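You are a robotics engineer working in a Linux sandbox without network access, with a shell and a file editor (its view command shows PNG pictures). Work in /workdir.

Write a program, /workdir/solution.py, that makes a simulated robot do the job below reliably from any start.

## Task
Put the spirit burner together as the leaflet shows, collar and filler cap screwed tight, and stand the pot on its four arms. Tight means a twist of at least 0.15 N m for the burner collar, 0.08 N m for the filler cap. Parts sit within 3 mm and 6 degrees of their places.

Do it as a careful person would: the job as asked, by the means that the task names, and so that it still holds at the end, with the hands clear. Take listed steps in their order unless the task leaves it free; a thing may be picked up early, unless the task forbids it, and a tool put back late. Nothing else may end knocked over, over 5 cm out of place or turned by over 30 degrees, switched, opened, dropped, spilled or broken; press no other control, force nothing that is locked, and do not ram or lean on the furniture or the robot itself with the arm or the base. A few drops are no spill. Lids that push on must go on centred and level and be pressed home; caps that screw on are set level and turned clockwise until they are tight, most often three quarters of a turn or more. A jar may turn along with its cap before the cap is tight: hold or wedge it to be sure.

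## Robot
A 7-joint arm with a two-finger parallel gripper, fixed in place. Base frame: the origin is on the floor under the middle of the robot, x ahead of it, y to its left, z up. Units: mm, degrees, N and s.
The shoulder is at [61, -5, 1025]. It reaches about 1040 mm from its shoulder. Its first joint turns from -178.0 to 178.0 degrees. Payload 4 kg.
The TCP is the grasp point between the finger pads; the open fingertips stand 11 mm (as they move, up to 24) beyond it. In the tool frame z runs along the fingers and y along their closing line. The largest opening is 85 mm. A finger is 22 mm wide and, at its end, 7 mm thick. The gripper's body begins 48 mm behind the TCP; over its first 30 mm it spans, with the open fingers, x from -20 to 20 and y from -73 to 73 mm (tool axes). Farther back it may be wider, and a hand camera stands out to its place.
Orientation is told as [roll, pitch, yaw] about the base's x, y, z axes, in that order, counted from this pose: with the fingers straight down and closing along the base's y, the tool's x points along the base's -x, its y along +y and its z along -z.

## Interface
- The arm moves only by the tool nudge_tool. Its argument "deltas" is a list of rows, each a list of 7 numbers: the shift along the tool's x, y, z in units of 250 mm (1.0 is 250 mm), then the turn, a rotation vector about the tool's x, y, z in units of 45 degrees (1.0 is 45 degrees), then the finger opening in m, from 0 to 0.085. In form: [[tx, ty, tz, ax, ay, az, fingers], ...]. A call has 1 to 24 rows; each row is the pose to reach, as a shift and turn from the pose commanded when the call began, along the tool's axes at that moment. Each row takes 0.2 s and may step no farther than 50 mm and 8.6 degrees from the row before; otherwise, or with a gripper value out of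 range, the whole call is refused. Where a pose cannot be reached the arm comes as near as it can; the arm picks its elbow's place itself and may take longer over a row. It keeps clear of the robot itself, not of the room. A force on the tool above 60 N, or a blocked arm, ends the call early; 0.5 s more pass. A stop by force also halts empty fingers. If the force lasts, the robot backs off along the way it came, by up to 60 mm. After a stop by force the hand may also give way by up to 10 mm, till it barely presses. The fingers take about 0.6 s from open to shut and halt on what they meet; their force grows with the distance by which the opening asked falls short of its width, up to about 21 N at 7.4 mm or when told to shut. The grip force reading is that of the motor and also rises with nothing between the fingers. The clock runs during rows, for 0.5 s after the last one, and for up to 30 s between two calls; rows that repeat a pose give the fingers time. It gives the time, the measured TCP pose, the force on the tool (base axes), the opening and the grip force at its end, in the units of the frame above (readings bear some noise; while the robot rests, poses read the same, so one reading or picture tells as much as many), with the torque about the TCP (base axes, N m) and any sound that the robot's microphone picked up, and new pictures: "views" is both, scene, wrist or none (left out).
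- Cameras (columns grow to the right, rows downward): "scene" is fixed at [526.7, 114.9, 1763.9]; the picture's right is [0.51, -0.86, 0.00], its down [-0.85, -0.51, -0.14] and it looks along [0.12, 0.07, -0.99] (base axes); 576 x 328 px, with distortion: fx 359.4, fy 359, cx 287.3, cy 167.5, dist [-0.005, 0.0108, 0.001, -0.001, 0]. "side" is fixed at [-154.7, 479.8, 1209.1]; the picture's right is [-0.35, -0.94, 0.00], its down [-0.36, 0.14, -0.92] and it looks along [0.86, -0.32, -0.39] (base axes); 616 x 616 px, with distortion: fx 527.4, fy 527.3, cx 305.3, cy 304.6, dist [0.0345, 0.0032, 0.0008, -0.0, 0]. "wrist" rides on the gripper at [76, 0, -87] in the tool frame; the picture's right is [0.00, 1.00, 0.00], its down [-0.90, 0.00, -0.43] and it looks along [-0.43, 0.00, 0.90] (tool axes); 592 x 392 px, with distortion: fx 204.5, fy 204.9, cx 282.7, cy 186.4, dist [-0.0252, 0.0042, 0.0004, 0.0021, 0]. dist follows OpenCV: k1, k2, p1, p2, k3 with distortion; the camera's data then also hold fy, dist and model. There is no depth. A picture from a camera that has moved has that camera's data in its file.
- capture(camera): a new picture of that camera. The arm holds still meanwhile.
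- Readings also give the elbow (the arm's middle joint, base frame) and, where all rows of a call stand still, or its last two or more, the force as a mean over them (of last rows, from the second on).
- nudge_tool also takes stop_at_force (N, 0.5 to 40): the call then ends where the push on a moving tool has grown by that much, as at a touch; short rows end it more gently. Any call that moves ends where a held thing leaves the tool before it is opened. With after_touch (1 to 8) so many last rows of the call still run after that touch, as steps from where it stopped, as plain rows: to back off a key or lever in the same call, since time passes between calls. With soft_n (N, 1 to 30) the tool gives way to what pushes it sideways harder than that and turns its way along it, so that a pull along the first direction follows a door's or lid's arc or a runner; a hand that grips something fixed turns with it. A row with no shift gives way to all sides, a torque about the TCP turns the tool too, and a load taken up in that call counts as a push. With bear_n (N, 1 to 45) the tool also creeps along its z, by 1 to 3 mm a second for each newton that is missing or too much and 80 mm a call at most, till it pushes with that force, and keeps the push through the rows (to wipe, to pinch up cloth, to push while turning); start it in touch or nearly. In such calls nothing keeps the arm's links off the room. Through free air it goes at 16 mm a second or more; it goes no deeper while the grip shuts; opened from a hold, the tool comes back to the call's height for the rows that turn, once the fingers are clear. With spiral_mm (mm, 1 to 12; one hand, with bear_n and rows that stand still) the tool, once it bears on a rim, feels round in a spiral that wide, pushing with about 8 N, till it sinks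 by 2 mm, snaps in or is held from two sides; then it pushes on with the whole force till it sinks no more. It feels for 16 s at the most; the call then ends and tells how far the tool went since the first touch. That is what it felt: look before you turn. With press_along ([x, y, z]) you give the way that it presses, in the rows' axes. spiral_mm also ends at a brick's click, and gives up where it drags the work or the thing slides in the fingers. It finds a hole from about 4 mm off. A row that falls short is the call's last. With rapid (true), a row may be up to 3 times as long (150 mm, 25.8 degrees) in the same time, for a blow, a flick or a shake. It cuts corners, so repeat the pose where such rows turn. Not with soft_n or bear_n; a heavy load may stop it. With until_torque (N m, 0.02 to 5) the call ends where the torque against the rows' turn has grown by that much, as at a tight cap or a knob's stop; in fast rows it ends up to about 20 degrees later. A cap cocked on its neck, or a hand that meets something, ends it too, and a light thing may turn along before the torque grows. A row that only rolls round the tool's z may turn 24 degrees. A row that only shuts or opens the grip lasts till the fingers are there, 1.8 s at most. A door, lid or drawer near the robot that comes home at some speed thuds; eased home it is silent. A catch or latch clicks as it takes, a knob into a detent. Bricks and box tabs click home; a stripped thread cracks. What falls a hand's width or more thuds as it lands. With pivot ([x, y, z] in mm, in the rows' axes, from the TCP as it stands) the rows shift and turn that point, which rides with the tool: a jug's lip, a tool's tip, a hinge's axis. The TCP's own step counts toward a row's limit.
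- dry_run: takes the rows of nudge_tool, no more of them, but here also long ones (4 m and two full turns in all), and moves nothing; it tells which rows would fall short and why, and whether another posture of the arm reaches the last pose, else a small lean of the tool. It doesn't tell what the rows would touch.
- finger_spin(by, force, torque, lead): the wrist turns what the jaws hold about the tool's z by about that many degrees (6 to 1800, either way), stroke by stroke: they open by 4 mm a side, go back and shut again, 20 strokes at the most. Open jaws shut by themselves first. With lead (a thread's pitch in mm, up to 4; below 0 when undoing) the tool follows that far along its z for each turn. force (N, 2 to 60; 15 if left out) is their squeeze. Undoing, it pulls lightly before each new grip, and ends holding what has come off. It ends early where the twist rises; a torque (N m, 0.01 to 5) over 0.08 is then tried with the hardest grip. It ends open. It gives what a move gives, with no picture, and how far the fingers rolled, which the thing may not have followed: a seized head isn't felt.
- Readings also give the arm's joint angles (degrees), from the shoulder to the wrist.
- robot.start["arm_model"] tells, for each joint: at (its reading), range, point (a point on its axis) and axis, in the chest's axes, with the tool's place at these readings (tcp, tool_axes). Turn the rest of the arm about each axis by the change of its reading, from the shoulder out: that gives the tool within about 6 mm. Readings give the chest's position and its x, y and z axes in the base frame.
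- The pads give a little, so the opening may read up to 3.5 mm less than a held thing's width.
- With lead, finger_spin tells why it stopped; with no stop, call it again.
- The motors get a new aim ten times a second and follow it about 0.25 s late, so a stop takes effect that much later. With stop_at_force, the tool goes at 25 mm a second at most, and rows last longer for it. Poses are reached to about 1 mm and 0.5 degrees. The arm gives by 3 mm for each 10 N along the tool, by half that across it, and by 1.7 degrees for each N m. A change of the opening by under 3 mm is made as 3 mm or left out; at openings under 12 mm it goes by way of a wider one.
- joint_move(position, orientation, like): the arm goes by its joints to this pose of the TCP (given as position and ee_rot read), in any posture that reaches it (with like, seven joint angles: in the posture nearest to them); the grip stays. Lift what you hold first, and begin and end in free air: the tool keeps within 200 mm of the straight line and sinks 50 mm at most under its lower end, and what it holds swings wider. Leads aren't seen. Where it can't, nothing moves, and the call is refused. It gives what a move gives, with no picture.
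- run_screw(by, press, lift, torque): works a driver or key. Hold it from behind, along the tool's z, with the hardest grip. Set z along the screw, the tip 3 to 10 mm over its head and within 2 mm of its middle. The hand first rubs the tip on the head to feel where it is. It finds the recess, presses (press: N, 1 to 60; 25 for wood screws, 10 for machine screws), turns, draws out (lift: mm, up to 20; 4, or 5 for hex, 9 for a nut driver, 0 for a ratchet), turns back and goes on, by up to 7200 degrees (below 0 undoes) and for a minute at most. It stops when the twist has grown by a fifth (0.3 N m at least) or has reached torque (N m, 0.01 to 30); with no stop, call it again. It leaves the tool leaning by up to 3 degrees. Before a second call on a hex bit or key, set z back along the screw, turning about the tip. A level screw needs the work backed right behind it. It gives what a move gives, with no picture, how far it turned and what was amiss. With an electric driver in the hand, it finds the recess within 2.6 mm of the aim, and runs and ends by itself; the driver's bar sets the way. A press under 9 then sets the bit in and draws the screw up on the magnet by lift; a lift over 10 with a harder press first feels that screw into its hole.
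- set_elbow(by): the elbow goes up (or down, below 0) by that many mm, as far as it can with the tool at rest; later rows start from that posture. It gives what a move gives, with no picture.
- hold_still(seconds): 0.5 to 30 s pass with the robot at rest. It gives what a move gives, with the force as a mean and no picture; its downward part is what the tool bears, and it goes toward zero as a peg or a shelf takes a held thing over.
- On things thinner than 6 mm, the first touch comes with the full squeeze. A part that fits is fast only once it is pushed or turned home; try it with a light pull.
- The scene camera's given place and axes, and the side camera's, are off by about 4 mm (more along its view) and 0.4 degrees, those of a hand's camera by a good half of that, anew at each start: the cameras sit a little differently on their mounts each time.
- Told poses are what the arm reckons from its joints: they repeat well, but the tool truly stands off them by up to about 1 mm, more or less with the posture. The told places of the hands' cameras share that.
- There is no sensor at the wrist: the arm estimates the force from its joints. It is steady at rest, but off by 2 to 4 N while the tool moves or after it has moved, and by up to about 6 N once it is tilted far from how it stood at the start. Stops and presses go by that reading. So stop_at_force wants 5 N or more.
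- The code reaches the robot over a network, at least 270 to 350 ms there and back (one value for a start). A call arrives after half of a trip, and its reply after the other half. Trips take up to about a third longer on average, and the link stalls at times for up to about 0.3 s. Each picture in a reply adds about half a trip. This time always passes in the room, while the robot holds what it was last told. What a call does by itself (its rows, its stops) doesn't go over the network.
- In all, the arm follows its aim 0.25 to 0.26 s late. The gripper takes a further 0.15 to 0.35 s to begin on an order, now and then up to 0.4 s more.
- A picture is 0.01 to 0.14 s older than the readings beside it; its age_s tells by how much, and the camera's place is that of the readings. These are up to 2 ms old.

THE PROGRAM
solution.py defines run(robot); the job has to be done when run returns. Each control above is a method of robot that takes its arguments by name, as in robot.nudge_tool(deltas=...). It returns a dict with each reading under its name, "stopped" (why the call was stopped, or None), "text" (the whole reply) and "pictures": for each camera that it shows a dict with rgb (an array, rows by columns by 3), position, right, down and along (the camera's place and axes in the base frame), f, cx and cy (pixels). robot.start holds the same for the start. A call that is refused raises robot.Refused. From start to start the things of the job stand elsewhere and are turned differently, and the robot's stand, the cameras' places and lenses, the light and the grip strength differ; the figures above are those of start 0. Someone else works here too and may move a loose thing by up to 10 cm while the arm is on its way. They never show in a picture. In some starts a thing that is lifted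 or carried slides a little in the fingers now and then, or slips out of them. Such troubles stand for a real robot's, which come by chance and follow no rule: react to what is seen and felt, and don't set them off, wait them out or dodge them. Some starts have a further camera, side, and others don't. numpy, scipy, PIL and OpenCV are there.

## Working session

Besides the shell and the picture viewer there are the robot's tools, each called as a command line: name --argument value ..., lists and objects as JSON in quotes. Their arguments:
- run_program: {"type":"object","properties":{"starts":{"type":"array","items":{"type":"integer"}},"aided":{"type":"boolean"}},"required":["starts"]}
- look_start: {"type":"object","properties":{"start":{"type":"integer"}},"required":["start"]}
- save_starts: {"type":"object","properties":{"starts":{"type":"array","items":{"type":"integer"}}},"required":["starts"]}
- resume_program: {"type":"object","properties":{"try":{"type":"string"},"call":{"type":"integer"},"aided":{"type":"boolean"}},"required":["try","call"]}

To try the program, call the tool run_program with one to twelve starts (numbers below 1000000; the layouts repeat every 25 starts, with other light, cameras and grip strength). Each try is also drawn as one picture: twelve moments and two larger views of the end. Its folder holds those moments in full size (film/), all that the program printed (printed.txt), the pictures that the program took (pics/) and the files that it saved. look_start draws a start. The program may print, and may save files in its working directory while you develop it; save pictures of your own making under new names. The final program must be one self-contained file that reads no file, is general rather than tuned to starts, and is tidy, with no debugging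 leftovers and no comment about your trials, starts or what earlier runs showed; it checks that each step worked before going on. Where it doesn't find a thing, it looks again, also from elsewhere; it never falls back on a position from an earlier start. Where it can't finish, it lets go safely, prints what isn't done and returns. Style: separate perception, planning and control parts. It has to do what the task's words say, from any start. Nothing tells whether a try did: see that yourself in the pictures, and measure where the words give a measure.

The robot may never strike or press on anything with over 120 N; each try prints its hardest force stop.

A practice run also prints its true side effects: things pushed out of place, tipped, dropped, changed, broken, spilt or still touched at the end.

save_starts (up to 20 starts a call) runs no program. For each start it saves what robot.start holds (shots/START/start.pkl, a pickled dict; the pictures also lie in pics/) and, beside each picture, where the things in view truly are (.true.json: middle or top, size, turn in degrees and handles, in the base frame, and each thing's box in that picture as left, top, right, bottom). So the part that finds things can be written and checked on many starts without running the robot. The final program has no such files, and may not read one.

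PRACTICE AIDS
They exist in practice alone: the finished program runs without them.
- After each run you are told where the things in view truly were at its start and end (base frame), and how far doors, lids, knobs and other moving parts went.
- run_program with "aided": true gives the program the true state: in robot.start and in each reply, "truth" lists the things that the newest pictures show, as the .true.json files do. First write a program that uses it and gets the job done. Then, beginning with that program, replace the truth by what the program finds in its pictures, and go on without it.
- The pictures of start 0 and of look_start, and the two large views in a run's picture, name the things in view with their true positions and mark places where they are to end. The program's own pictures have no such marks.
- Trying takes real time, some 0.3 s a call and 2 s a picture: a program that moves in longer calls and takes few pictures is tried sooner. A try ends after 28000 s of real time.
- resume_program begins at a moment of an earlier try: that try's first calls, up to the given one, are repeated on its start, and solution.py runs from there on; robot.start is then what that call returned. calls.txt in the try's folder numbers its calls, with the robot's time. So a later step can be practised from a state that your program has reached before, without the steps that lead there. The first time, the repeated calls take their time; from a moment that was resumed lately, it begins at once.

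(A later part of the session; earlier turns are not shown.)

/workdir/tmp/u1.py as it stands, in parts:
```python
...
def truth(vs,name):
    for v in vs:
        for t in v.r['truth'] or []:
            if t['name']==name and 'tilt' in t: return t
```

run_program --starts '[248,249,250,251,252,253,254,255,256,257,258,259]' --aided true

```text
start 248: the program ran to its end; ended at 1186 s after 307 calls; force stops 0; side effects: none; picture: runs/029_start248/film.png
truly, at the start (base frame, mm): spirit tank middle [541.0, 343.0, 761.0], turned -45.0 degrees; wick tube middle [361.0, 354.0, 767.0], turned -45.0 degrees; fibre seal middle [221.0, 426.0, 727.0], turned 74.0 degrees; flame crown middle [441.0, 406.0, 743.0], turned 50.0 degrees; wind guard middle [461.0, 585.0, 756.0], turned -68.0 degrees; copper snuffer middle [613.0, 428.0, 757.0], turned -49.0 degrees; pot arm middle [558.0, 193.0, 779.0], turned -135.0 degrees; pot arm middle [585.0, 166.0, 779.0], turned -135.0 degrees; pot arm middle [612.0, 139.0, 779.0], turned -135.0 degrees; pot arm middle [639.0, 113.0, 779.0], turned -135.0 degrees; one cup pot middle [721.0, 276.0, 778.0], turned -2.0 degrees; burner collar middle [338.0, 498.0, 746.0], turned 144.0 degrees; filler cap middle [605.0, 510.0, 735.0], turned 66.0 degrees; arm rack middle [583.0, 138.0, 749.0], turned -45.0 degrees; grey work board middle [523.0, 325.0, 731.0], turned -45.0 degrees; wick block middle [361.0, 354.0, 747.0], turned -45.0 degrees
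truly, at the end (base frame, mm): spirit tank middle [541.0, 343.0, 761.0], turned -47.0 degrees; wick tube middle [541.0, 342.0, 776.0], turned -109.0 degrees; fibre seal middle [541.0, 342.0, 787.0], turned 42.0 degrees; flame crown middle [542.0, 341.0, 799.0], turned 41.0 degrees; wind guard middle [541.0, 343.0, 788.0], turned -155.0 degrees; copper snuffer middle [613.0, 428.0, 757.0], turned -49.0 degrees; pot arm middle [558.0, 193.0, 779.0], turned -135.0 degrees; pot arm middle [585.0, 167.0, 779.0], turned -135.0 degrees; pot arm middle [612.0, 140.0, 779.0], turned -135.0 degrees; pot arm middle [639.0, 113.0, 779.0], turned -135.0 degrees; one cup pot middle [721.0, 276.0, 778.0], turned -2.0 degrees; burner collar middle [541.0, 343.0, 784.0], turned -159.0 degrees; filler cap middle [510.0, 313.0, 779.0], turned 115.0 degrees; grey work board middle [523.0, 325.0, 731.0], turned -45.0 degrees; wick block middle [360.0, 353.0, 747.0], turned -45.0 degrees; burner leaflet middle [782.0, 546.0, 858.0], turned -52.0 degrees

start 249: the program ran to its end; ended at 1220 s after 326 calls; force stops 0; side effects: none; picture: runs/029_start249/film.png
truly, at the start (base frame, mm): spirit tank middle [541.0, 272.0, 761.0], turned -45.0 degrees; wick tube middle [361.0, 283.0, 767.0], turned -45.0 degrees; fibre seal middle [439.0, 197.0, 739.0], turned 166.0 degrees; flame crown middle [539.0, 473.0, 738.0], turned 43.0 degrees; wind guard middle [407.0, 505.0, 756.0], turned 53.0 degrees; copper snuffer middle [392.0, 322.0, 757.0], turned 121.0 degrees; pot arm middle [558.0, 122.0, 779.0], turned -135.0 degrees; pot arm middle [585.0, 96.0, 779.0], turned -135.0 degrees; pot arm middle [612.0, 69.0, 779.0], turned -135.0 degrees; pot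 arm middle [639.0, 42.0, 779.0], turned -135.0 degrees; one cup pot middle [708.0, 195.0, 778.0], turned 126.0 degrees; burner collar middle [431.0, 394.0, 746.0], turned -96.0 degrees; filler cap middle [416.0, 240.0, 747.0], turned 92.0 degrees; arm rack middle [583.0, 67.0, 749.0], turned -45.0 degrees; grey work board middle [523.0, 255.0, 731.0], turned -45.0 degrees; wick block middle [361.0, 283.0, 747.0], turned -45.0 degrees
truly, at the end (base frame, mm): spirit tank middle [541.0, 273.0, 761.0], turned -45.0 degrees; wick tube middle [540.0, 273.0, 776.0], turned 166.0 degrees; fibre seal middle [540.0, 273.0, 787.0], turned 172.0 degrees; flame crown middle [541.0, 273.0, 799.0], turned 10.0 degrees; wind guard middle [541.0, 273.0, 788.0], turned -5.0 degrees; copper snuffer middle [393.0, 322.0, 757.0], turned 121.0 degrees; pot arm middle [558.0, 123.0, 779.0], turned -135.0 degrees; pot arm middle [585.0, 96.0, 779.0], turned -135.0 degrees; pot arm middle [612.0, 69.0, 779.0], turned -135.0 degrees; pot arm middle [639.0, 42.0, 779.0], turned -135.0 degrees; one cup pot middle [708.0, 195.0, 778.0], turned 126.0 degrees; burner collar middle [541.0, 273.0, 784.0], turned -119.0 degrees; filler cap middle [510.0, 242.0, 779.0], turned -110.0 degrees; grey work board middle [523.0, 255.0, 731.0], turned -45.0 degrees; wick block middle [361.0, 283.0, 747.0], turned -45.0 degrees; arm rack middle [583.0, 67.0, 749.0], turned -45.0 degrees

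start 250: the program ran to its end; ended at 1373 s after 318 calls; force stops 0; side effects: none; picture: runs/029_start250/film.png
truly, at the start (base frame, mm): spirit tank middle [682.0, 272.0, 761.0], turned -45.0 degrees; wick tube middle [502.0, 283.0, 767.0], turned -45.0 degrees; fibre seal middle [490.0, 457.0, 739.0], turned 91.0 degrees; flame crown middle [564.0, 221.0, 743.0], turned 96.0 degrees; wind guard middle [586.0, 486.0, 756.0], turned -68.0 degrees; copper snuffer middle [539.0, 259.0, 757.0], turned -140.0 degrees; pot arm middle [699.0, 122.0, 779.0], turned -135.0 degrees; pot arm middle [726.0, 96.0, 779.0], turned -135.0 degrees; pot arm middle [753.0, 69.0, 779.0], turned -135.0 degrees; pot arm middle [780.0, 42.0, 779.0], turned -135.0 degrees; one cup pot middle [852.0, 173.0, 778.0], turned -37.0 degrees; burner collar middle [557.0, 392.0, 746.0], turned 12.0 degrees; filler cap middle [686.0, 436.0, 747.0], turned 123.0 degrees; arm rack middle [725.0, 67.0, 749.0], turned -45.0 degrees
truly, at the end (base frame, mm): spirit tank middle [682.0, 272.0, 761.0], turned -49.0 degrees; wick tube middle [470.0, 379.0, 743.0], turned 30.0 degrees; fibre seal middle [681.0, 272.0, 787.0], turned 69.0 degrees; flame crown middle [682.0, 272.0, 799.0], turned 106.0 degrees; wind guard middle [682.0, 272.0, 788.0], turned 145.0 degrees; copper snuffer middle [539.0, 258.0, 757.0], turned -140.0 degrees; pot arm middle [700.0, 123.0, 779.0], turned -135.0 degrees; pot arm middle [727.0, 96.0, 779.0], turned -135.0 degrees; pot arm middle [753.0, 69.0, 779.0], turned -135.0 degrees; pot arm middle [780.0, 42.0, 779.0], turned -135.0 degrees; one cup pot middle [849.0, 175.0, 778.0], turned -36.0 degrees; burner collar middle [682.0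, 272.0, 784.0], turned 26.0 degrees; filler cap middle [650.0, 244.0, 779.0], turned 147.0 degrees; grey work board middle [665.0, 255.0, 731.0], turned -45.0 degrees; wick block middle [502.0, 283.0, 747.0], turned -45.0 degrees; arm rack middle [725.0, 67.0, 749.0], turned -45.0 degrees

start 251: the program ran to its end; ended at 1327 s after 368 calls; force stops 0; side effects: none; picture: runs/029_start251/film.png
truly, at the start (base frame, mm): spirit tank middle [494.0, 287.0, 761.0], turned 44.0 degrees; wick tube middle [325.0, 318.0, 767.0], turned -45.0 degrees; fibre seal middle [384.0, 576.0, 734.0], turned -120.0 degrees; flame crown middle [576.0, 408.0, 743.0], turned 118.0 degrees; wind guard middle [417.0, 455.0, 756.0], turned -125.0 degrees; copper snuffer middle [482.0, 496.0, 757.0], turned 115.0 degrees; pot arm middle [523.0, 158.0, 779.0], turned -135.0 degrees; pot arm middle [550.0, 131.0, 779.0], turned -135.0 degrees; pot arm middle [576.0, 104.0, 779.0], turned -135.0 degrees; pot arm middle [603.0, 77.0, 779.0], turned -135.0 degrees; one cup pot middle [675.0, 208.0, 778.0], turned -37.0 degrees; burner collar middle [291.0, 392.0, 746.0], turned 29.0 degrees; filler cap middle [356.0, 383.0, 747.0], turned 143.0 degrees; grey work board middle [488.0, 290.0, 731.0], turned -45.0 degrees; wick block middle [325.0, 318.0, 747.0], turned -45.0 degrees; arm rack middle [548.0, 103.0, 749.0], turned -45.0 degrees
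truly, at the end (base frame, mm): spirit tank middle [494.0, 287.0, 761.0], turned 44.0 degrees; wick tube middle [494.0, 286.0, 776.0], turned -140.0 degrees; fibre seal middle [493.0, 287.0, 787.0], turned -125.0 degrees; flame crown middle [494.0, 287.0, 799.0], turned 167.0 degrees; wind guard middle [494.0, 286.0, 788.0], turned -118.0 degrees; copper snuffer middle [482.0, 496.0, 757.0], turned 115.0 degrees; pot arm middle [523.0, 158.0, 779.0], turned -135.0 degrees; pot arm middle [550.0, 131.0, 779.0], turned -135.0 degrees; pot arm middle [577.0, 104.0, 779.0], turned -135.0 degrees; pot arm middle [604.0, 77.0, 779.0], turned -135.0 degrees; one cup pot middle [675.0, 208.0, 778.0], turned -37.0 degrees; burner collar middle [494.0, 287.0, 784.0], turned 2.0 degrees; filler cap middle [524.0, 256.0, 779.0], turned 71.0 degrees; grey work board middle [488.0, 290.0, 731.0], turned -45.0 degrees; arm rack middle [548.0, 103.0, 749.0], turned -45.0 degrees; wick block middle [325.0, 318.0, 747.0], turned -45.0 degrees

start 252: the program ran to its end; ended at 1126 s after 288 calls; force stops 0; side effects: none; picture: runs/029_start252/film.png
truly, at the start (base frame, mm): spirit tank middle [543.0, 208.0, 761.0], turned -48.0 degrees; wick tube middle [396.0, 247.0, 767.0], turned -45.0 degrees; fibre seal middle [306.0, 337.0, 739.0], turned -29.0 degrees; flame crown middle [482.0, 330.0, 743.0], turned -144.0 degrees; wind guard middle [457.0, 447.0, 756.0], turned -87.0 degrees; copper snuffer middle [562.0, 390.0, 757.0], turned 141.0 degrees; pot arm middle [593.0, 87.0, 779.0], turned -135.0 degrees; pot arm middle [620.0, 60.0, 779.0], turned -135.0 degrees; pot arm middle [647.0, 33.0, 779.0], turned -135.0 degrees; pot arm middle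 [674.0, 6.0, 779.0], turned -135.0 degrees; one cup pot middle [781.0, 198.0, 778.0], turned -53.0 degrees; burner collar middle [315.0, 261.0, 746.0], turned -31.0 degrees; filler cap middle [646.0, 126.0, 747.0], turned 21.0 degrees; arm rack middle [619.0, 32.0, 749.0], turned -45.0 degrees; dry tag middle [833.0, -182.0, 767.0], turned 45.0 degrees; clean tag middle [861.0, -211.0, 767.0], turned 45.0 degrees
truly, at the end (base frame, mm): spirit tank middle [543.0, 208.0, 761.0], turned -48.0 degrees; wick tube middle [543.0, 208.0, 776.0], turned -1.0 degrees; fibre seal middle [542.0, 208.0, 787.0], turned -69.0 degrees; flame crown middle [544.0, 208.0, 799.0], turned -155.0 degrees; wind guard middle [543.0, 208.0, 788.0], turned 172.0 degrees; copper snuffer middle [564.0, 391.0, 757.0], turned 140.0 degrees; pot arm middle [594.0, 87.0, 779.0], turned -135.0 degrees; pot arm middle [621.0, 60.0, 779.0], turned -135.0 degrees; pot arm middle [647.0, 34.0, 779.0], turned -135.0 degrees; pot arm middle [674.0, 7.0, 779.0], turned -135.0 degrees; one cup pot middle [781.0, 198.0, 778.0], turned -53.0 degrees; burner collar middle [543.0, 208.0, 784.0], turned -60.0 degrees; filler cap middle [511.0, 179.0, 779.0], turned 95.0 degrees; grey work board middle [559.0, 219.0, 731.0], turned -45.0 degrees; wick block middle [396.0, 248.0, 747.0], turned -45.0 degrees; arm rack middle [619.0, 32.0, 749.0], turned -45.0 degrees

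start 253: the program ran to its end; ended at 1019 s after 274 calls; force stops 0; side effects: none; picture: runs/029_start253/film.png
truly, at the start (base frame, mm): spirit tank middle [561.0, 350.0, 761.0], turned -50.0 degrees; wick tube middle [361.0, 354.0, 767.0], turned -45.0 degrees; fibre seal middle [411.0, 220.0, 734.0], turned -32.0 degrees; flame crown middle [441.0, 431.0, 743.0], turned -37.0 degrees; wind guard middle [389.0, 556.0, 756.0], turned 157.0 degrees; copper snuffer middle [392.0, 406.0, 757.0], turned -96.0 degrees; pot arm middle [558.0, 193.0, 779.0], turned -135.0 degrees; pot arm middle [585.0, 166.0, 779.0], turned -135.0 degrees; pot arm middle [612.0, 139.0, 779.0], turned -135.0 degrees; pot arm middle [639.0, 113.0, 779.0], turned -135.0 degrees; one cup pot middle [720.0, 235.0, 778.0], turned 34.0 degrees; burner collar middle [229.0, 430.0, 740.0], turned 59.0 degrees; filler cap middle [402.0, 326.0, 747.0], turned 101.0 degrees; small tea glass middle [216.0, 506.0, 764.0], turned -45.0 degrees; small tea glass middle [156.0, 566.0, 764.0], turned -45.0 degrees; small tea glass middle [279.0, 569.0, 764.0], turned -45.0 degrees
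truly, at the end (base frame, mm): spirit tank middle [561.0, 350.0, 761.0], turned -53.0 degrees; wick tube middle [562.0, 349.0, 776.0], turned 29.0 degrees; fibre seal middle [562.0, 350.0, 787.0], turned 25.0 degrees; flame crown middle [562.0, 348.0, 799.0], turned -44.0 degrees; wind guard middle [561.0, 351.0, 788.0], turned -124.0 degrees; copper snuffer middle [392.0, 406.0, 757.0], turned -96.0 degrees; pot arm middle [558.0, 193.0, 779.0], turned -135.0 degrees; pot arm middle [585.0, 167.0, 779.0], turned -135.0 degrees; pot arm middle [612.0, 140.0, 779.0], turned -135.0 degrees; pot arm middle [639.0, 113.0, 779.0], turned -135.0 degrees; one cup pot middle [720.0, 235.0, 778.0], turned 34.0 degrees; burner collar middle [561.0, 350.0, 784.0], turned 22.0 degrees; filler cap middle [527.0, 324.0, 779.0], turned -112.0 degrees; grey work board middle [523.0, 325.0, 731.0], turned -45.0 degrees; arm rack middle [583.0, 138.0, 749.0], turned -45.0 degrees; wick block middle [360.0, 353.0, 747.0], turned -45.0 degrees

start 254: the program ran to its end; ended at 1234 s after 335 calls; force stops 0; side effects: none; picture: runs/029_start254/film.png
truly, at the start (base frame, mm): spirit tank middle [523.0, 270.0, 761.0], turned 47.0 degrees; wick tube middle [361.0, 283.0, 767.0], turned -45.0 degrees; fibre seal middle [296.0, 280.0, 739.0], turned 168.0 degrees; flame crown middle [509.0, 424.0, 743.0], turned -101.0 degrees; wind guard middle [351.0, 395.0, 756.0], turned -61.0 degrees; copper snuffer middle [655.0, 330.0, 757.0], turned 75.0 degrees; pot arm middle [558.0, 122.0, 779.0], turned -135.0 degrees; pot arm middle [585.0, 96.0, 779.0], turned -135.0 degrees; pot arm middle [612.0, 69.0, 779.0], turned -135.0 degrees; pot arm middle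 [639.0, 42.0, 779.0], turned -135.0 degrees; one cup pot middle [664.0, 181.0, 778.0], turned 30.0 degrees; burner collar middle [409.0, 555.0, 740.0], turned 41.0 degrees; filler cap middle [564.0, 413.0, 747.0], turned 66.0 degrees; arm rack middle [583.0, 67.0, 749.0], turned -45.0 degrees; grey work board middle [523.0, 255.0, 731.0], turned -45.0 degrees; wick block middle [361.0, 283.0, 747.0], turned -45.0 degrees
truly, at the end (base frame, mm): spirit tank middle [523.0, 270.0, 761.0], turned 47.0 degrees; wick tube middle [523.0, 270.0, 776.0], turned -27.0 degrees; fibre seal middle [523.0, 271.0, 787.0], turned 150.0 degrees; flame crown middle [523.0, 270.0, 799.0], turned -91.0 degrees; wind guard middle [524.0, 270.0, 788.0], turned -120.0 degrees; copper snuffer middle [655.0, 330.0, 757.0], turned 75.0 degrees; pot arm middle [558.0, 123.0, 779.0], turned -135.0 degrees; pot arm middle [585.0, 96.0, 779.0], turned -135.0 degrees; pot arm middle [612.0, 69.0, 779.0], turned -135.0 degrees; pot arm middle [639.0, 42.0, 779.0], turned -135.0 degrees; one cup pot middle [664.0, 181.0, 778.0], turned 30.0 degrees; burner collar middle [523.0, 270.0, 784.0], turned -33.0 degrees; filler cap middle [555.0, 241.0, 779.0], turned -6.0 degrees; grey work board middle [523.0, 255.0, 731.0], turned -45.0 degrees; wick block middle [360.0, 282.0, 747.0], turned -44.0 degrees; arm rack middle [583.0, 67.0, 749.0], turned -45.0 degrees

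start 255: the program ran to its end; ended at 1108 s after 285 calls; force stops 0; side effects: none; picture: runs/029_start255/film.png
truly, at the start (base frame, mm): spirit tank middle [576.0, 237.0, 761.0], turned -45.0 degrees; wick tube middle [396.0, 247.0, 767.0], turned -45.0 degrees; fibre seal middle [473.0, 139.0, 739.0], turned 56.0 degrees; flame crown middle [499.0, 332.0, 743.0], turned -96.0 degrees; wind guard middle [470.0, 450.0, 756.0], turned -33.0 degrees; copper snuffer middle [686.0, 320.0, 745.0], turned -100.0 degrees; pot arm middle [593.0, 87.0, 779.0], turned -135.0 degrees; pot arm middle [620.0, 60.0, 779.0], turned -135.0 degrees; pot arm middle [647.0, 33.0, 779.0], turned -135.0 degrees; pot arm middle [674.0, 6.0, 779.0], turned -135.0 degrees; one cup pot middle [776.0, 191.0, 778.0], turned 148.0 degrees; burner collar middle [307.0, 366.0, 741.0], turned 51.0 degrees; filler cap middle [618.0, 435.0, 735.0], turned 119.0 degrees; wick block middle [396.0, 247.0, 747.0], turned -45.0 degrees; small tea glass middle [251.0, 400.0, 764.0], turned -45.0 degrees; small tea glass middle [315.0, 463.0, 764.0], turned -45.0 degrees
truly, at the end (base frame, mm): spirit tank middle [576.0, 237.0, 761.0], turned -50.0 degrees; wick tube middle [576.0, 237.0, 776.0], turned 163.0 degrees; fibre seal middle [576.0, 237.0, 787.0], turned 58.0 degrees; flame crown middle [577.0, 237.0, 799.0], turned -102.0 degrees; wind guard middle [577.0, 236.0, 788.0], turned -50.0 degrees; copper snuffer middle [686.0, 320.0, 745.0], turned -100.0 degrees; pot arm middle [594.0, 87.0, 779.0], turned -135.0 degrees; pot arm middle [620.0, 60.0, 779.0], turned -135.0 degrees; pot arm middle [647.0, 34.0, 779.0], turned -135.0 degrees; pot arm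 middle [674.0, 7.0, 779.0], turned -135.0 degrees; one cup pot middle [776.0, 191.0, 778.0], turned 148.0 degrees; burner collar middle [576.0, 237.0, 784.0], turned 33.0 degrees; filler cap middle [544.0, 209.0, 779.0], turned 31.0 degrees; arm rack middle [619.0, 32.0, 749.0], turned -45.0 degrees; drying towel middle [962.0, 60.0, 758.0], its own corners [[946.0, -68.0, 744.0], [936.0, 27.0, 731.0], [1055.0, 83.0, 754.0], [859.0, 127.0, 773.0]], 22% lying open; linen tray middle [940.0, 10.0, 745.0], turned -45.0 degrees

start 256: the program ran to its end; ended at 994 s after 274 calls; force stops 0; side effects: none; picture: runs/029_start256/film.png
truly, at the start (base frame, mm): spirit tank middle [612.0, 202.0, 761.0], turned -45.0 degrees; wick tube middle [431.0, 212.0, 767.0], turned -45.0 degrees; fibre seal middle [358.0, 238.0, 739.0], turned -128.0 degrees; flame crown middle [551.0, 325.0, 743.0], turned 66.0 degrees; wind guard middle [532.0, 455.0, 756.0], turned -32.0 degrees; copper snuffer middle [647.0, 342.0, 757.0], turned 78.0 degrees; pot arm middle [629.0, 52.0, 779.0], turned -135.0 degrees; pot arm middle [656.0, 25.0, 779.0], turned -135.0 degrees; pot arm middle [682.0, -2.0, 779.0], turned -135.0 degrees; pot arm middle [709.0, -29.0, 779.0], turned -135.0 degrees; one cup pot middle [752.0, 118.0, 778.0], turned -159.0 degrees; burner collar middle [539.0, 100.0, 746.0], turned -117.0 degrees; filler cap middle [602.0, 409.0, 735.0], turned -43.0 degrees; arm rack middle [654.0, -4.0, 749.0], turned -45.0 degrees
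truly, at the end (base frame, mm): spirit tank middle [612.0, 201.0, 761.0], turned -45.0 degrees; wick tube middle [612.0, 202.0, 776.0], turned -12.0 degrees; fibre seal middle [612.0, 202.0, 787.0], turned -161.0 degrees; flame crown middle [612.0, 201.0, 799.0], turned 62.0 degrees; wind guard middle [612.0, 202.0, 788.0], turned -49.0 degrees; copper snuffer middle [647.0, 342.0, 757.0], turned 78.0 degrees; pot arm middle [629.0, 52.0, 779.0], turned -135.0 degrees; pot arm middle [656.0, 25.0, 779.0], turned -135.0 degrees; pot arm middle [683.0, -2.0, 779.0], turned -135.0 degrees; pot arm middle [710.0, -29.0, 779.0], turned -135.0 degrees; one cup pot middle [753.0, 118.0, 778.0], turned -159.0 degrees; burner collar middle [612.0, 201.0, 784.0], turned -16.0 degrees; filler cap middle [582.0, 171.0, 779.0], turned 63.0 degrees; wick block middle [432.0, 212.0, 747.0], turned -45.0 degrees; grey work board middle [594.0, 184.0, 731.0], turned -45.0 degrees; carrier stem middle [421.0, 491.0, 820.0], turned -45.0 degrees

start 257: the program ran to its end; ended at 1605 s after 364 calls; force stops 0; side effects: sp guard on the floor; picture: runs/029_start257/film.png
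truly, at the start (base frame, mm): spirit tank middle [584.0, 344.0, 761.0], turned 40.0 degrees; wick tube middle [396.0, 318.0, 767.0], turned -45.0 degrees; fibre seal middle [350.0, 407.0, 739.0], turned 54.0 degrees; flame crown middle [506.0, 460.0, 743.0], turned -149.0 degrees; wind guard middle [436.0, 477.0, 756.0], turned -132.0 degrees; copper snuffer middle [637.0, 192.0, 757.0], turned -70.0 degrees; pot arm middle [593.0, 158.0, 779.0], turned -135.0 degrees; pot arm middle [620.0, 131.0, 779.0], turned -135.0 degrees; pot arm middle [647.0, 104.0, 779.0], turned -135.0 degrees; pot arm middle [674.0, 77.0, 779.0], turned -135.0 degrees; one cup pot middle [754.0, 248.0, 778.0], turned -62.0 degrees; burner collar middle [314.0, 445.0, 741.0], turned 127.0 degrees; filler cap middle [569.0, 519.0, 735.0], turned -3.0 degrees; wick block middle [396.0, 318.0, 747.0], turned -45.0 degrees; small tea glass middle [251.0, 470.0, 764.0], turned -45.0 degrees; small tea glass middle [315.0, 534.0, 764.0], turned -45.0 degrees
truly, at the end (base frame, mm): spirit tank middle [584.0, 344.0, 761.0], turned 39.0 degrees; wick tube middle [584.0, 344.0, 776.0], turned -116.0 degrees; fibre seal middle [584.0, 344.0, 787.0], turned 34.0 degrees; flame crown middle [584.0, 344.0, 799.0], turned -160.0 degrees; wind guard middle [1035.0, 159.0, 29.0], turned 70.0 degrees; copper snuffer middle [637.0, 192.0, 757.0], turned -70.0 degrees; pot arm middle [594.0, 158.0, 779.0], turned -135.0 degrees; pot arm middle [620.0, 131.0, 779.0], turned -135.0 degrees; pot arm middle [647.0, 104.0, 779.0], turned -135.0 degrees; pot arm middle [674.0, 77.0, 779.0], turned -135.0 degrees; one cup pot middle [754.0, 248.0, 778.0], turned -62.0 degrees; burner collar middle [584.0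, 344.0, 784.0], turned 113.0 degrees; filler cap middle [611.0, 310.0, 779.0], turned 38.0 degrees; arm rack middle [619.0, 102.0, 749.0], turned -45.0 degrees; drying towel middle [962.0, 131.0, 758.0], its own corners [[946.0, 3.0, 744.0], [936.0, 98.0, 731.0], [1055.0, 154.0, 754.0], [859.0, 198.0, 773.0]], 22% lying open; linen tray middle [940.0, 80.0, 745.0], turned -45.0 degrees

start 258: the program ran to its end; ended at 1367 s after 309 calls; force stops 0; side effects: none; picture: runs/029_start258/film.png
truly, at the start (base frame, mm): spirit tank middle [541.0, 343.0, 761.0], turned -45.0 degrees; wick tube middle [361.0, 354.0, 767.0], turned -45.0 degrees; fibre seal middle [394.0, 271.0, 739.0], turned 162.0 degrees; flame crown middle [479.0, 241.0, 743.0], turned 91.0 degrees; wind guard middle [419.0, 493.0, 756.0], turned -81.0 degrees; copper snuffer middle [694.0, 395.0, 737.0], turned -31.0 degrees; pot arm middle [558.0, 193.0, 779.0], turned -135.0 degrees; pot arm middle [585.0, 166.0, 779.0], turned -135.0 degrees; pot arm middle [612.0, 139.0, 779.0], turned -135.0 degrees; pot arm middle [639.0, 113.0, 779.0], turned -135.0 degrees; one cup pot middle [711.0, 244.0, 778.0], turned -37.0 degrees; burner collar middle [304.0, 457.0, 746.0], turned 15.0 degrees; filler cap middle [460.0, 416.0, 747.0], turned 132.0 degrees; small tea glass middle [216.0, 506.0, 764.0], turned -45.0 degrees; wick block middle [361.0, 354.0, 747.0], turned -45.0 degrees; small tea glass middle [156.0, 566.0, 764.0], turned -45.0 degrees
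truly, at the end (base frame, mm): spirit tank middle [541.0, 343.0, 761.0], turned -45.0 degrees; wick tube middle [540.0, 343.0, 776.0], turned 133.0 degrees; fibre seal middle [541.0, 343.0, 787.0], turned 158.0 degrees; flame crown middle [540.0, 342.0, 799.0], turned 97.0 degrees; wind guard middle [366.0, 701.0, 754.0], turned -70.0 degrees; copper snuffer middle [695.0, 397.0, 735.0], turned -63.0 degrees; pot arm middle [558.0, 193.0, 779.0], turned -135.0 degrees; pot arm middle [585.0, 166.0, 779.0], turned -135.0 degrees; pot arm middle [612.0, 140.0, 779.0], turned -135.0 degrees; pot arm middle [639.0, 113.0, 779.0], turned -135.0 degrees; one cup pot middle [711.0, 244.0, 778.0], turned -37.0 degrees; burner collar middle [541.0, 343.0, 784.0], turned 58.0 degrees; filler cap middle [510.0, 312.0, 779.0], turned -129.0 degrees; wick block middle [361.0, 353.0, 747.0], turned -45.0 degrees; small tea glass middle [216.0, 506.0, 764.0], turned -45.0 degrees; small tea glass middle [279.0, 569.0, 764.0], turned -45.0 degrees

start 259: the program ran to its end; ended at 1497 s after 329 calls; force stops 0; side effects: none; picture: runs/029_start259/film.png
truly, at the start (base frame, mm): spirit tank middle [541.0, 343.0, 761.0], turned -45.0 degrees; wick tube middle [361.0, 354.0, 767.0], turned -45.0 degrees; fibre seal middle [424.0, 243.0, 739.0], turned 169.0 degrees; flame crown middle [574.0, 511.0, 731.0], turned -105.0 degrees; wind guard middle [444.0, 585.0, 756.0], turned 48.0 degrees; copper snuffer middle [410.0, 402.0, 757.0], turned -71.0 degrees; pot arm middle [558.0, 193.0, 779.0], turned -135.0 degrees; pot arm middle [585.0, 166.0, 779.0], turned -135.0 degrees; pot arm middle [612.0, 139.0, 779.0], turned -135.0 degrees;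 pot arm middle [639.0, 113.0, 779.0], turned -135.0 degrees; one cup pot middle [704.0, 284.0, 778.0], turned 51.0 degrees; burner collar middle [422.0, 455.0, 746.0], turned -160.0 degrees; filler cap middle [537.0, 541.0, 735.0], turned 62.0 degrees; dry tag middle [798.0, -76.0, 767.0], turned 45.0 degrees; arm rack middle [583.0, 138.0, 749.0], turned -45.0 degrees; clean tag middle [826.0, -105.0, 767.0], turned 45.0 degrees
truly, at the end (base frame, mm): spirit tank middle [540.0, 344.0, 761.0], turned -49.0 degrees; wick tube middle [616.0, 167.0, 743.0], turned -94.0 degrees; fibre seal middle [540.0, 344.0, 787.0], turned 172.0 degrees; flame crown middle [539.0, 344.0, 799.0], turned -76.0 degrees; wind guard middle [540.0, 344.0, 788.0], turned 13.0 degrees; copper snuffer middle [410.0, 402.0, 757.0], turned -71.0 degrees; pot arm middle [558.0, 193.0, 779.0], turned -135.0 degrees; pot arm middle [585.0, 166.0, 779.0], turned -135.0 degrees; pot arm middle [611.0, 139.0, 779.0], turned -135.0 degrees; pot arm middle [638.0, 112.0, 779.0], turned -135.0 degrees; one cup pot middle [704.0, 284.0, 778.0], turned 51.0 degrees; burner collar middle [540.0, 344.0, 784.0], turned 176.0 degrees; filler cap middle [507.0, 316.0, 779.0], turned 157.0 degrees; grey work board middle [523.0, 325.0, 731.0], turned -45.0 degrees; wick block middle [360.0, 353.0, 747.0], turned -45.0 degrees; burner leaflet middle [710.0, 595.0, 858.0], turned -50.0 degrees
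```

```bash
cd /workdir; cat > dev/ev2.sh <<'E'
#!/bin/bash
grep -v '^  #' /workdir/runs/$1/log.txt | grep -v '=====\|tank moved\|^tank\|SITS.*True\|hand truth.*[0-9]$\|dropped\|does not sit\|holder\|tight\|stock:  MISSING \[\]' | sed 's/wick tube/T/g; s/wind guard/G/g; s/  */ /g; s/\[ /[/g; s/ \]/]/g; s/\b0\././g; s/^ //' | cut -c1-80 | tr '\n' ';' | cut -c1-${2:-2500}; echo
E
chmod +x dev/ev2.sh; dev/ev2.sh 029_start250 2600; echo; dev/ev2.sh 029_start259 2300
```

```text
FOUND T err [-.2 -.1 -.1] tilt 0/0 1.00 .75;grip seat [. . 59.5] 180.00 12 26;still [.22 -.24 -.] .72;DROP T 9 17 [-12.75 -11.07 91.35];SITS [-.39 .36 -2.69] .66 .20 False;stock: tube err [419.3 -160.3 -9.1] tilt 92/90 !!! MISSING [];LIES T [-104.58 -76.83 6.29] 90 err [419.3 -160.3 -9.1] tilt 92/90 !!!;FOUND T err [415.8 -165.4 -11.5] tilt 90/90 !!! .37 .44;grip board [-19. . -1.71] 30.00 12 26;still [-1.63 .75 -.] .40;T: the fingers met something;stock: tube err [308.6 -281.2 6.7] tilt 180/90 !!! MISSING [];FOUND T err [316.7 -266.3 6.7] tilt 0/90 !!! .31 .24;FOUND T err [-.6 -1.8 -2.] tilt 91/90 .33 .49;grip board [28.73 . 18.82] 82.50 12 20;still [-.68 -.54 .] .46;FOUND T err [1. -2.5 .6] tilt 92/90 .39 .38;grip board [. -25. 17.53] 90.00 50 64;still [-.03 .4 -.] .41;FOUND T err [-.9 -4.2 -.3] tilt 90/90 .36 .39;grip board [-32. . 21.5] 90.00 12 26;still [.12 -.27 -.] .37;FOUND T err [-1. 8.2 .5] tilt 94/90 !!! .31 .32;stock: tube err [503.9 -247.7 -9.8] tilt 92/90 !!! MISSING [];FOUND T err [507.2 -244.7 -11.6] tilt 89/90 !!! .37 .40;grip seat [13. . 53.71] 150.00 12 26;still [-.67 1.14 .] .31;T: the fingers met something;stock: tube err [211.7 -50.4 14.1] tilt 30/90 !!! MISSING [];FOUND T err [193.9 -33.8 -1.9] tilt 79/90 !!! .26 .30;stock: tube err [499.9 -251.9 -10.8] tilt 91/90 !!! MISSING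 [];FOUND T err [528.5 -223.5 -11.4] tilt 92/90 !!! .39 .41;T: there is no room to grip it;stock: tube err [503.7 -248.3 -10.3] tilt 92/90 !!! MISSING [];FOUND T err [500.8 -250.8 -10.9] tilt 91/90 !!! .38 .42;grip seat [16.48 . 49.89] 142.50 12 26;still [-1.01 .43 -.] .32;T: the fingers met something;stock: tube err [497.8 -254.7 -10.9] tilt 91/90 !!! MISSING [];STUCK the T could not be put in its place;FOUND fibre seal err [-.2 .4 -.3] tilt 0/0 .86 .88;grip seat [. . 24.6] 180.00 21 35;still [.02 .25 .] .94;down [. . .] [.26 .67 .];FOUND burner collar err [-. -.4 -.3] tilt 0/0 .86 .80;grip seat [. . 30.13] 180.00 31.50 45.50;still [.02 .32 -.] .80;down [. . .] [-.04 -.17 .8];FOUND flame crown err [. -.6 .2] tilt 0/0 .65 .84;grip seat [. . 26.42] 180.00 27 41;still [.1 .1 .] .83;down [. . .] [.27 .23 .2];FOUND filler cap err [-.2 -.6 -.5] tilt 0/0 .93 .82;grip seat [-3.75 . 31.05] 157.50 21 35;still [-.32 .69 .] .85;down [. . .] [.04 .26 .14];FOUND G err [.1 -.3 -.3] tilt 0/0 .62 .75;grip seat [-1.67 . 42.93] 176.00 58 72;still [.14 -.2 .] .79;DROP G 7 20 [-103.6 31.64 107.81];SITS [1.87 .74 -.36] 6.35 .13 False;LIES G [-173.68 53.22 19.29] 0 err [-.1 .1 -.3] tilt 0/0;FOUND G err [-.1 .1 -.3] tilt 0/0 .60 .78;grip seat [. . 42.99] 180.00 58 72;still [-.26 -.17


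FOUND T err [-.4 .3 -1.1] tilt 1/0 1.00 .71;grip seat [. . 59.5] 180.00 12 26;still [-.04 -.13 .] .67;DROP T 12 17 [.02 -.62 60.04];SITS [-.53 .87 .95] 2.63 .18 False;LIES T [-21.4 -19.7 47.48] 68 err [.8 1.2 -2.2] tilt 64/68;FOUND T err [-.4 1.1 -1.2] tilt 69/68 .41 .76;grip seat [-22.63 . 48.63] 135.00 12 26;still [-.02 .08 -.] .66;DROP T 4 19 [-26.54 -20.2 101.73];SITS [1.12 .28 -2.67] 1.52 .18 False;LIES T [177.73 -72.15 7.48] 90 err [-.4 -2.2 2.9] tilt 100/90;FOUND T err [.3 .6 -1.9] tilt 87/90 .34 .47;T: there is no room to grip it;FOUND T err [.1 1. -1.6] tilt 89/90 .35 .50;T: there is no room to grip it;FOUND T err [.5 -5.3 -1.3] tilt 90/90 .38 .42;grip board [-35.56 . 38.25] 112.50 12 26;still [-.26 -.18 -.] .46;T: the fingers met something;FOUND T err [.2 -.6 .1] tilt 93/90 .43 .48;T: there is no room to grip it;stock: tube err [211. 29.5 -11.2] tilt 91/90 !!! MISSING [];FOUND T err [212.9 32.1 -11.5] tilt 88/90 !!! .31 .37;FOUND T err [.2 .9 -1.8] tilt 87/90 .35 .48;T: there is no room to grip it;stock: tube err [105.1 -83.4 -2.2] tilt 172/90 !!! MISSING [];FOUND T err [106.7 -83.3 5.5] tilt 180/90 !!! .29 .26;FOUND T err [-.1 -.9 -.] tilt 93/90 .40 .47;T: there is no room to grip it;STUCK the T could not be put in its place;FOUND fibre seal err [.1 1.1 -1.5] tilt 0/0 .85 .87;grip seat [. . 24.6] 180.00 21 35;still [-.35 .01 .] .93;down [. . .] [-.15 -.3 .2];FOUND burner collar err [-.1 .3 -1.5] tilt 0/0 .87 .62;grip seat [. . 30.13] 180.00 31.50 45.50;still [-.04 -.21 .] .84;down [. . .] [.21 .56 .1];FOUND flame crown err [.2 .2 -1.] tilt 0/0 .66 .53;grip seat [-9.25 . 25.55] 150.00 27 41;still [-.26 -.09 .] .45;down [. . .] [-.08 .22 1.31];FOUND filler cap err [-.5 .9 -1.7] tilt 0/0 .85 .81;grip board [-10.9 . 30.49] 150.00 21 35;still [-.1 -.2 .] .78;FOUND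 filler cap err [-.6 1. -1.7] tilt 0/0 .88 .83;grip seat [. . 31.8] 180.00 21 35;still [.15 -.31 -.] .87;down [. . .] [-.12 -.13 .8];FOUND G err [.1 .2 -1.5] tilt 0/0 .68 .77;grip seat [-3.34 . 42.75] 172.00 58 72;still [-.24 -.51 .] .86;DROP G 6 22 [-147.03 50.65 107.5];SITS [2.51 .91 2.45] 3.32 .18 False;LIES G [-244.78 84.99 20.48] 0 err [-.3 .8 -1.5] tilt 0/0;FOUND G err [-.1 .5 -1.5] tilt 0/0 .67 .79;grip seat [-4.17 . 42.62] 170.00 58 72;still [-.19 -.07 .] .86;G: stopped in row 5: the hel
```

```bash
cd /workdir && ls && ls src dev tmp | head -100 && wc -l src/* && cat dev/clean.sh
```

```text
__pycache__
dev
pics
runs
shots
solution.py
src
start0
tmp
dev:
build.sh
clean.sh
e1.py
e10.py
e11.py
e12.py
e2.py
e3.py
e4.py
e5.py
e6.py
e7.py
e8.py
e9.py
ed.py
ev.sh
ev2.sh
fit0.py
hooks.py
l.sh
lg.sh
lg2.sh
lib.py
m2.py
m3.py
m4.py
m5.py
m6.py
meas.py
s.sh
state.py
x0.py
x1.py

src:
1_geometry.py
2_catalogue.py
3_views.py
4_finding.py
5_planning.py
7_control.py
8_job.py

tmp:
a.png
a.txt
all.py
b.png
b.txt
bench22.pkl
bench4.pkl
built.py
cal8.pkl
cam.py
cases020.pkl
cases021.pkl
ed1.py
ed10.py
ed11.py
ed12.py
ed13.py
ed14.py
ed15.py
ed16.py
ed17.py
ed18.py
ed19.py
ed2.py
ed20.py
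ed21.py
ed22.py
ed23.py
ed24.py
ed25.py
ed26.py
ed27.py
ed28.py
ed29.py
ed3.py
ed30.py
ed31.py
ed4.py
ed5.py
ed6.py
ed7.py
ed8.py
ed9.py
g.py
hand.pkl
hs.py
j1.py
lg.py
loc.pkl
mont.py
mounts.pkl
o0
o0.txt
o1
o1.txt
  274 src/1_geometry.py
  182 src/2_catalogue.py
  208 src/3_views.py
  412 src/4_finding.py
  436 src/5_planning.py
  106 src/7_control.py
  433 src/8_job.py
 2051 total
#!/bin/bash
cd /workdir; python3 - <<'P'
import glob
parts=[''.join(l for l in open(f) if not l.rstrip().endswith('# dev')).strip('\n') for f in sorted(glob.glob('src/*.py'))]
open('solution.py','w').write('\n\n\n'.join(parts)+'\n')
P
python3 -m py_compile solution.py; grep -n 'TAG\|dev_\|# dev\|.\{121,\}' solution.py; wc solution.py
```

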